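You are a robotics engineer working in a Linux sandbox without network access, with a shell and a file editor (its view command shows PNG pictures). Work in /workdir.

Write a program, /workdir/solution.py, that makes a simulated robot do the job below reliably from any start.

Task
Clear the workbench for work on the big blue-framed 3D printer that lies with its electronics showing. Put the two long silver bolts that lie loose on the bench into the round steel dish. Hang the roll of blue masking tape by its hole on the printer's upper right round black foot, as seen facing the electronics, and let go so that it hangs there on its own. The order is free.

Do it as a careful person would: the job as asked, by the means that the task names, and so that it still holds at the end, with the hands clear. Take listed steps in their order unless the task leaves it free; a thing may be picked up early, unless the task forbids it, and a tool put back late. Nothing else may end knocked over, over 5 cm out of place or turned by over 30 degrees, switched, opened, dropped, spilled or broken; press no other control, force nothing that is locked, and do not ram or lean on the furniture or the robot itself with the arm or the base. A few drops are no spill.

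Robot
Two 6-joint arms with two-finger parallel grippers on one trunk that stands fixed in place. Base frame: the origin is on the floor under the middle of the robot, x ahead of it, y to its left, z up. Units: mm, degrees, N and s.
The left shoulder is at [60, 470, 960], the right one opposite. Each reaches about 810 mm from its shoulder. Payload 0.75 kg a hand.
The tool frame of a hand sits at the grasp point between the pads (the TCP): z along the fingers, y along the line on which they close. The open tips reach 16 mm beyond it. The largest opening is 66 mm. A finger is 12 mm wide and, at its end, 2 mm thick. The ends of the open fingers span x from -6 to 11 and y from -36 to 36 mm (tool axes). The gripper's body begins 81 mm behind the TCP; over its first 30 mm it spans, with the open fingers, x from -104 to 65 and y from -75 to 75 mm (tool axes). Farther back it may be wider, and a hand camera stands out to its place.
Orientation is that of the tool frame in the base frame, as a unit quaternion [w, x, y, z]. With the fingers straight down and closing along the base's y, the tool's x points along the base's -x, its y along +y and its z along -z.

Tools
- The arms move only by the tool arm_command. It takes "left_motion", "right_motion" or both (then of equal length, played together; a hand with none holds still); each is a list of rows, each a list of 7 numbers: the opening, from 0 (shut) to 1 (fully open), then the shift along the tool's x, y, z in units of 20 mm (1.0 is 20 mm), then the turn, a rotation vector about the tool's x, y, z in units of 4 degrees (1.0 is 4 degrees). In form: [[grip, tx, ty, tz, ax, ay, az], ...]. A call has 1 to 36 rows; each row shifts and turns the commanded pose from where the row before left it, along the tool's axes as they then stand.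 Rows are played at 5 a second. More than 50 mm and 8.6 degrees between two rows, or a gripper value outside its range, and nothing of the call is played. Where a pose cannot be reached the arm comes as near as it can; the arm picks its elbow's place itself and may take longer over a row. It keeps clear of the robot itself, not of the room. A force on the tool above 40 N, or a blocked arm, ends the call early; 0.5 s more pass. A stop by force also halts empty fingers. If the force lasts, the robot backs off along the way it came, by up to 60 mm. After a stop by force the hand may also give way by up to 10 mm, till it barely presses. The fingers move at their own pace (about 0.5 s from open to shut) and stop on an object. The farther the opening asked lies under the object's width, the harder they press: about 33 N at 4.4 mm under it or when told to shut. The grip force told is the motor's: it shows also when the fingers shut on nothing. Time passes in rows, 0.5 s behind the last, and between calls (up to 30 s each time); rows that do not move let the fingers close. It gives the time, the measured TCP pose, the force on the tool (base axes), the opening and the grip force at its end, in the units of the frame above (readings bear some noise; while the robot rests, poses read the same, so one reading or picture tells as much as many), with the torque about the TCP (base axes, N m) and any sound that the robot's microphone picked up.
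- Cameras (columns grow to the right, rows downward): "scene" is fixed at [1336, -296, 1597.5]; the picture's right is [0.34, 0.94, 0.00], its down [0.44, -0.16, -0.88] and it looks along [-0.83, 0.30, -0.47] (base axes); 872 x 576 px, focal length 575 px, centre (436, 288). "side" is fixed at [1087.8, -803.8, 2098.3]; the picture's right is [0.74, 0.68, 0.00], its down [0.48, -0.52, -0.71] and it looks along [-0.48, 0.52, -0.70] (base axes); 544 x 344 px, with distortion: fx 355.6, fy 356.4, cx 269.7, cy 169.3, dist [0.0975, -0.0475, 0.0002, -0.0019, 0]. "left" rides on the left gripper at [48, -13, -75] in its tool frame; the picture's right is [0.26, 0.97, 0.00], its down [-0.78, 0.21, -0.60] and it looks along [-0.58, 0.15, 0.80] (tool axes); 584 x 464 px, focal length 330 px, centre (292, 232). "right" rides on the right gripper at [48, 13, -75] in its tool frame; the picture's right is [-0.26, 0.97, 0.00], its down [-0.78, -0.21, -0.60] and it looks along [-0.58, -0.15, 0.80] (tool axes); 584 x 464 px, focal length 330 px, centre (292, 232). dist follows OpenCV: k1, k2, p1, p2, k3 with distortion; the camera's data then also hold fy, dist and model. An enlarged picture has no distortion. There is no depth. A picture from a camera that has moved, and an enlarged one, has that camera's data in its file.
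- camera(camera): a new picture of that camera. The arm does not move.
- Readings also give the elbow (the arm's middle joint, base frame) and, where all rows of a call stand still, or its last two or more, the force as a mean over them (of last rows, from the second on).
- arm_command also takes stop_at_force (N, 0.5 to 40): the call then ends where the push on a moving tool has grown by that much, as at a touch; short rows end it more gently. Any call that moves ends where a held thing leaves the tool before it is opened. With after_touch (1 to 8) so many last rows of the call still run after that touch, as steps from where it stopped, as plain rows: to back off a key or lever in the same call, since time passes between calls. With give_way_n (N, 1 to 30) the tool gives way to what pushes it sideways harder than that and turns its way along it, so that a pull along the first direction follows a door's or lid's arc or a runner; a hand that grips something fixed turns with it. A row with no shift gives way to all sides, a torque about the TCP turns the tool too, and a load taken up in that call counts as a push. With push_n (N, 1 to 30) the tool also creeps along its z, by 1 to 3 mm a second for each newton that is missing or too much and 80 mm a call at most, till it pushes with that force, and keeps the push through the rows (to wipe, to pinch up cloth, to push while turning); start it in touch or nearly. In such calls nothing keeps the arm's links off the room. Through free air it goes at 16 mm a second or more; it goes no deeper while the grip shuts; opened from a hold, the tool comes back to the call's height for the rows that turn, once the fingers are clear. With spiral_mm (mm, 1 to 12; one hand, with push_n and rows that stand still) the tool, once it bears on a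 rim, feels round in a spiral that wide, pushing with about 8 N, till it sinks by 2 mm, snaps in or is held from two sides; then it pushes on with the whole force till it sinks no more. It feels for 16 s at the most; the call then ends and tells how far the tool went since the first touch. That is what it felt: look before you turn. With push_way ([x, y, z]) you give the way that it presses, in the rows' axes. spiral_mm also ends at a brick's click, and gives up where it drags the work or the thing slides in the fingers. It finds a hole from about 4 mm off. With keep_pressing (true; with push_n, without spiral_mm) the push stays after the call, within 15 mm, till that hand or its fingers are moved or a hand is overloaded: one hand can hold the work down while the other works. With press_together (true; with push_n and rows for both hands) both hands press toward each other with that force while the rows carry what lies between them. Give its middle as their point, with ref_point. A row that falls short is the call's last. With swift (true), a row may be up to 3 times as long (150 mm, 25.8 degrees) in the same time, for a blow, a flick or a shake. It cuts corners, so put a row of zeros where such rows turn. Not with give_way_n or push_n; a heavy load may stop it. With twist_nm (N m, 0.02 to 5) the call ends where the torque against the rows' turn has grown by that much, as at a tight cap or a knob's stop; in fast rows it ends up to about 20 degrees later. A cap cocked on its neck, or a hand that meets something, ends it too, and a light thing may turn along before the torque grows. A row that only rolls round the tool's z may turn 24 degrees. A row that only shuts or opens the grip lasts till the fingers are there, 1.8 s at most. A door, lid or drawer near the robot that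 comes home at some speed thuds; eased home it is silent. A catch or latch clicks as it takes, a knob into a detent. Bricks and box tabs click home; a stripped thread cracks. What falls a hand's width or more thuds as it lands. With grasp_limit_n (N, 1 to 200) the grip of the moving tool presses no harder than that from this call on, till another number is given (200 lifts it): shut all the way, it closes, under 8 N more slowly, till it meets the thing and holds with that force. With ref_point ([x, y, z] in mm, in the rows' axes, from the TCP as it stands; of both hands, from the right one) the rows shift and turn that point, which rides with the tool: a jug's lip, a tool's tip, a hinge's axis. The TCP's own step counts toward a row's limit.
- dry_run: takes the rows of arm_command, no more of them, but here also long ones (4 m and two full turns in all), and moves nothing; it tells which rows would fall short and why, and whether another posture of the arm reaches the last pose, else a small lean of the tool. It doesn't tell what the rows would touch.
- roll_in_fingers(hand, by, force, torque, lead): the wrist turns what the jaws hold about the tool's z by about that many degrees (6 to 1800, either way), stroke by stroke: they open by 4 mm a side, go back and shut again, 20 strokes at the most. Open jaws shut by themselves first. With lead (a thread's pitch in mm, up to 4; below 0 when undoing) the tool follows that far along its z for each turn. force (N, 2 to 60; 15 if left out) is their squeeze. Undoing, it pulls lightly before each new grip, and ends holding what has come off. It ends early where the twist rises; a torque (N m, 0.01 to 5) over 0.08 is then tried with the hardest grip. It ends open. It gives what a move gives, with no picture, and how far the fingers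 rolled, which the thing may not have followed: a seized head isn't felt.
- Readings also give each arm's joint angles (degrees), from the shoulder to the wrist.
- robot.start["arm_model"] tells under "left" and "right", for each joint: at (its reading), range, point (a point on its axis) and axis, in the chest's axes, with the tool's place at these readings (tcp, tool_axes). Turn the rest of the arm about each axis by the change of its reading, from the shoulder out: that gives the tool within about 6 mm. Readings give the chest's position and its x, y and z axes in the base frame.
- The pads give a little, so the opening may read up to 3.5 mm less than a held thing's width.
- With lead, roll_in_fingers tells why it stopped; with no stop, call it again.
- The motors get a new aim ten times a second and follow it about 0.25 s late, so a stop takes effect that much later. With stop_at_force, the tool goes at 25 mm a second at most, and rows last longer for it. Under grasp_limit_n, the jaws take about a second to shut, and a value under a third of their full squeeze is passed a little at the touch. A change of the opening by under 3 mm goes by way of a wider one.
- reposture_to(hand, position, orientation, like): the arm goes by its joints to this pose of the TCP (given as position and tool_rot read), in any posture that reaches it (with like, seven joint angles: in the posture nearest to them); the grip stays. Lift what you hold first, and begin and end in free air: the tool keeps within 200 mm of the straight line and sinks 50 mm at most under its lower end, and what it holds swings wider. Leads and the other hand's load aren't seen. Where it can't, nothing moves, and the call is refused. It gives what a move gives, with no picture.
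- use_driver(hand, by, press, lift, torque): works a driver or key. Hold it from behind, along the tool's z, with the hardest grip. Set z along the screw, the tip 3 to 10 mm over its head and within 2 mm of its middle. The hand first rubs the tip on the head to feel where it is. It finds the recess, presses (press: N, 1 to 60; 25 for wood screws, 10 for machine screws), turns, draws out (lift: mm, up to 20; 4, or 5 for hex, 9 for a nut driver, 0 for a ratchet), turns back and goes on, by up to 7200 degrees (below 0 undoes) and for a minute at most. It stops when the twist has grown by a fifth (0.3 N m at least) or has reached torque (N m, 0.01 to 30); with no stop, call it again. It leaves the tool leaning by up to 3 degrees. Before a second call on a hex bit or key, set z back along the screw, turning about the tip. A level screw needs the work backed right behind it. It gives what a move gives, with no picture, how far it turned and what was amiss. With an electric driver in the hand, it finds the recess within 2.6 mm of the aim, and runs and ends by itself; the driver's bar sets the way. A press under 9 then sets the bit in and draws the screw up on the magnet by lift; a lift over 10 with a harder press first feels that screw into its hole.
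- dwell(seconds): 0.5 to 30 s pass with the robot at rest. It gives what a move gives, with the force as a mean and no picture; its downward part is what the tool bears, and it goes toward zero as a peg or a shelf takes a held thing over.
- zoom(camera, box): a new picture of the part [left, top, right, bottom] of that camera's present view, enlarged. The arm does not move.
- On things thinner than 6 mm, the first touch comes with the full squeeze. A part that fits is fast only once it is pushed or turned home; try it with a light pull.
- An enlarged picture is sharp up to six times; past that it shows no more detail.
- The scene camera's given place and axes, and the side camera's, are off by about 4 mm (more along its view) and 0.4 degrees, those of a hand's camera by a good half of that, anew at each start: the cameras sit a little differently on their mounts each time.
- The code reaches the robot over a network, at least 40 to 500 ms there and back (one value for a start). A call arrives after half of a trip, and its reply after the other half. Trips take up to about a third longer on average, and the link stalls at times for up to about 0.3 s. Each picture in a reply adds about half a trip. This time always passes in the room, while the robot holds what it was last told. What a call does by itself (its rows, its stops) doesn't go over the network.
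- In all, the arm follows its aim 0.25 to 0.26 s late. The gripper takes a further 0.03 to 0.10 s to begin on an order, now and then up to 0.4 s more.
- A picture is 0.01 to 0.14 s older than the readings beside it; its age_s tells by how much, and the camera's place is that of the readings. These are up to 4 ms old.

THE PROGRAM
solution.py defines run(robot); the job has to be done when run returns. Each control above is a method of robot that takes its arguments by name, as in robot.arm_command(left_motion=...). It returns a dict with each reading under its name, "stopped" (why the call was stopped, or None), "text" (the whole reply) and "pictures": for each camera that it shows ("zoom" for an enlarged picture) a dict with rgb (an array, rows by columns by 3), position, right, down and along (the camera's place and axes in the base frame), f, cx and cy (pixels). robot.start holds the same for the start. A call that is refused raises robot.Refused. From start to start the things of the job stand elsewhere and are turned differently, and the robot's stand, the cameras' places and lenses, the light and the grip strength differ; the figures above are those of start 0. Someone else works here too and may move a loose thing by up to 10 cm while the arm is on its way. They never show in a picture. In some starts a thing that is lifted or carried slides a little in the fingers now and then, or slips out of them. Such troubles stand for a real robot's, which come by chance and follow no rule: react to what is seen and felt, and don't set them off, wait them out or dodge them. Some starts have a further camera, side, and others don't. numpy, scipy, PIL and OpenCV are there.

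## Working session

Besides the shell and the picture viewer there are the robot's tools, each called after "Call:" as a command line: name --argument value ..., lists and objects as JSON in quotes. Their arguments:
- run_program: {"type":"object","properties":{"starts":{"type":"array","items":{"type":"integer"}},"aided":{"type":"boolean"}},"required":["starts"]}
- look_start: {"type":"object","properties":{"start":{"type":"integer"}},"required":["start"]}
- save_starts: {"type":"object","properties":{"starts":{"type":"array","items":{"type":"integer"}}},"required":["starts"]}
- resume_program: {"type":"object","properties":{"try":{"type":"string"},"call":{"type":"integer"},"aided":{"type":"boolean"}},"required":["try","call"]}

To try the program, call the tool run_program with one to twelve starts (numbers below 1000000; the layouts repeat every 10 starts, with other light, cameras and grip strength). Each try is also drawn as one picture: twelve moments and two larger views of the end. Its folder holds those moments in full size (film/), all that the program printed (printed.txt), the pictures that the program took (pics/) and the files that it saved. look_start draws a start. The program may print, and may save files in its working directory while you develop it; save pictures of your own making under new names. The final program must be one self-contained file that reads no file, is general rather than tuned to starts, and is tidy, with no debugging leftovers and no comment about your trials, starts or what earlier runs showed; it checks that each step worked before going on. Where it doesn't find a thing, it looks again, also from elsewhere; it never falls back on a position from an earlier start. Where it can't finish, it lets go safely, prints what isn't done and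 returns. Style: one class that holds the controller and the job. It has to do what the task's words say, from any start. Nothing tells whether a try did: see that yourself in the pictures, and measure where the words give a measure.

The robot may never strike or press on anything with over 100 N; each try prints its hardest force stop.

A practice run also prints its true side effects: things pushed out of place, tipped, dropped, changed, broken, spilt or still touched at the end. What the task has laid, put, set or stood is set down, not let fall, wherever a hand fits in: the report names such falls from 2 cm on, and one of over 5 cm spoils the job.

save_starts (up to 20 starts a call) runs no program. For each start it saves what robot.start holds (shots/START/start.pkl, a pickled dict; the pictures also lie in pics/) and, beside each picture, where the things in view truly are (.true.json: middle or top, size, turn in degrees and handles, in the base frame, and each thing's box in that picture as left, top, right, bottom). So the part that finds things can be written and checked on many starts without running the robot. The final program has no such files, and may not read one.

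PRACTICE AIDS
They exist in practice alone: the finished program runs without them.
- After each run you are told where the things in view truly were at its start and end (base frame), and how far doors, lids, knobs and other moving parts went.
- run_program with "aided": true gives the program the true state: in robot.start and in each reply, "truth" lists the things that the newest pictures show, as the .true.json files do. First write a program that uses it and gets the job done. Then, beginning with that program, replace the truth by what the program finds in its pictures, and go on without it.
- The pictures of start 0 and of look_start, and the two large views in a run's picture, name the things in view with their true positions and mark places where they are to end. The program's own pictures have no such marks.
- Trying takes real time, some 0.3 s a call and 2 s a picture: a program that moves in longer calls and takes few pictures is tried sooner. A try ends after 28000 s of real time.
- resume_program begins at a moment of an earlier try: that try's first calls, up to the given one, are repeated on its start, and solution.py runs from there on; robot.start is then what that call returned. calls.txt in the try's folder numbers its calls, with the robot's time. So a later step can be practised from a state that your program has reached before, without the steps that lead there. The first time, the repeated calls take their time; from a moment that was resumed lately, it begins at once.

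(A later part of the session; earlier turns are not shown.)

View /workdir/pics/v2.png

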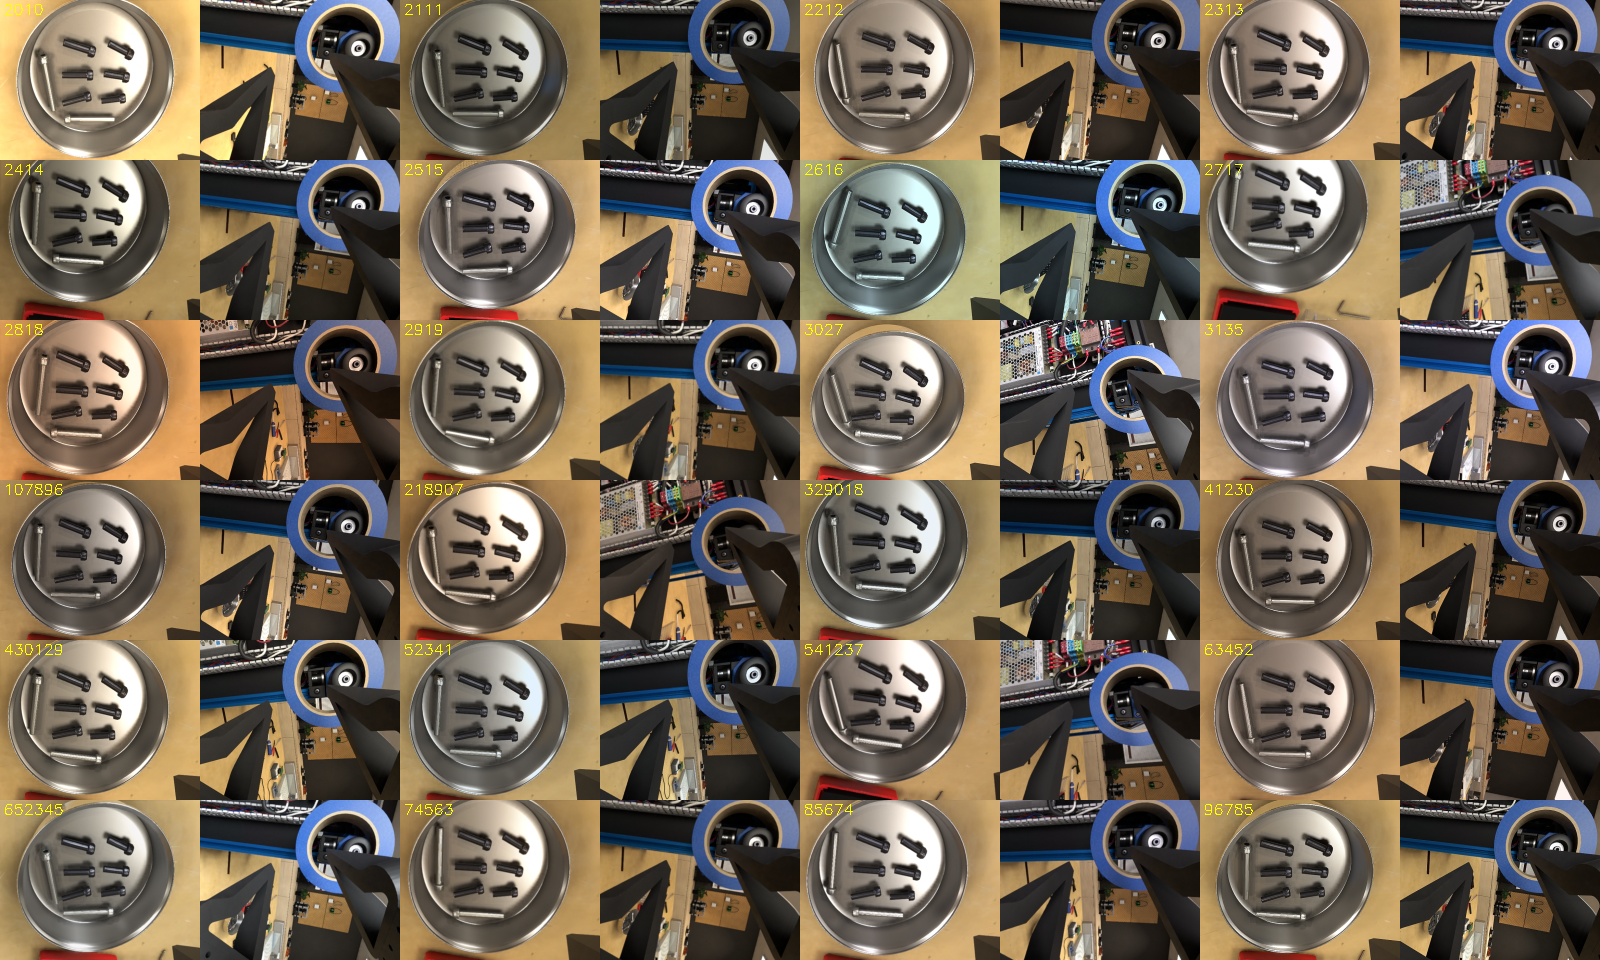

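View /workdir/pics/h.png

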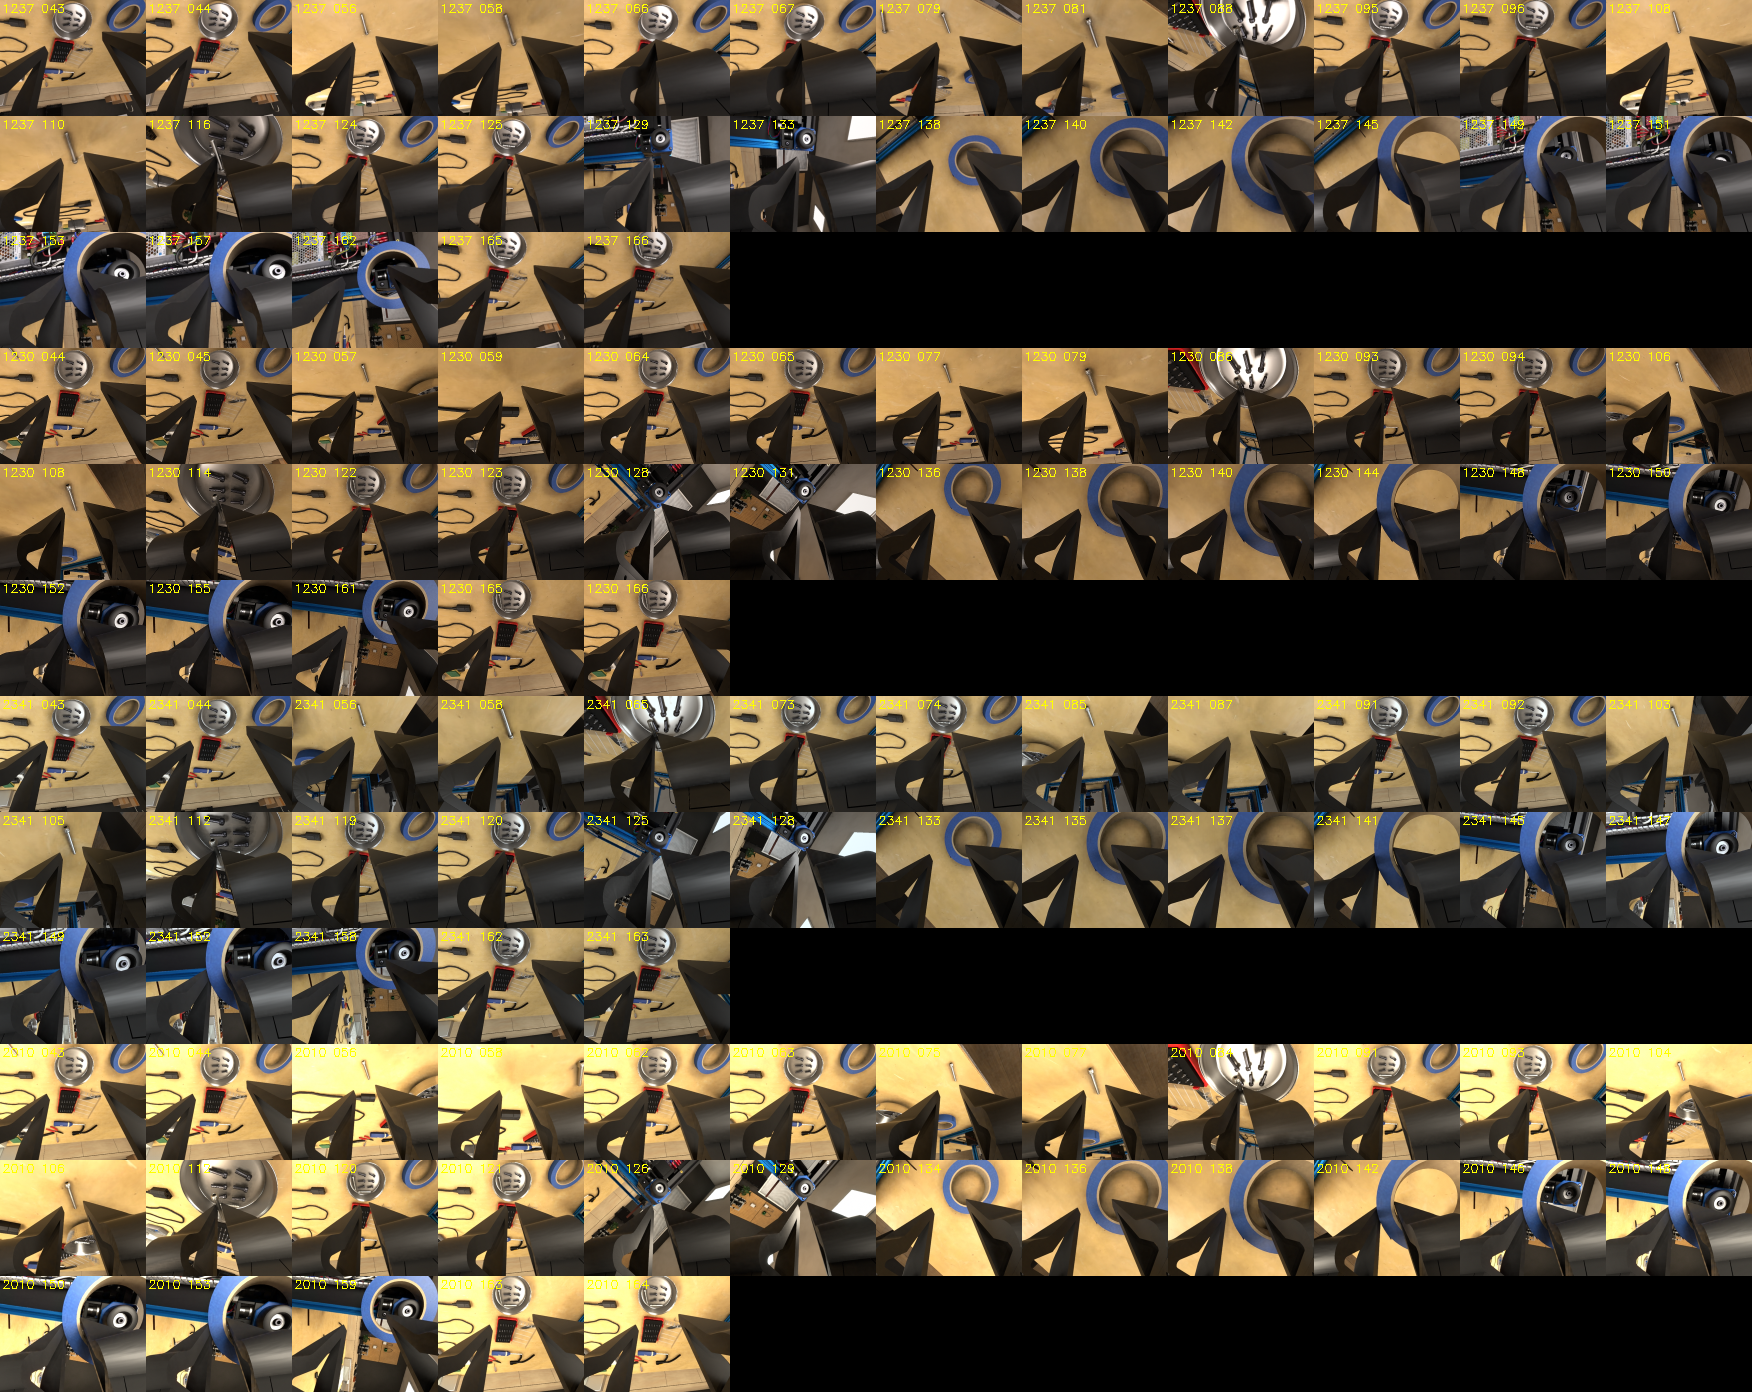

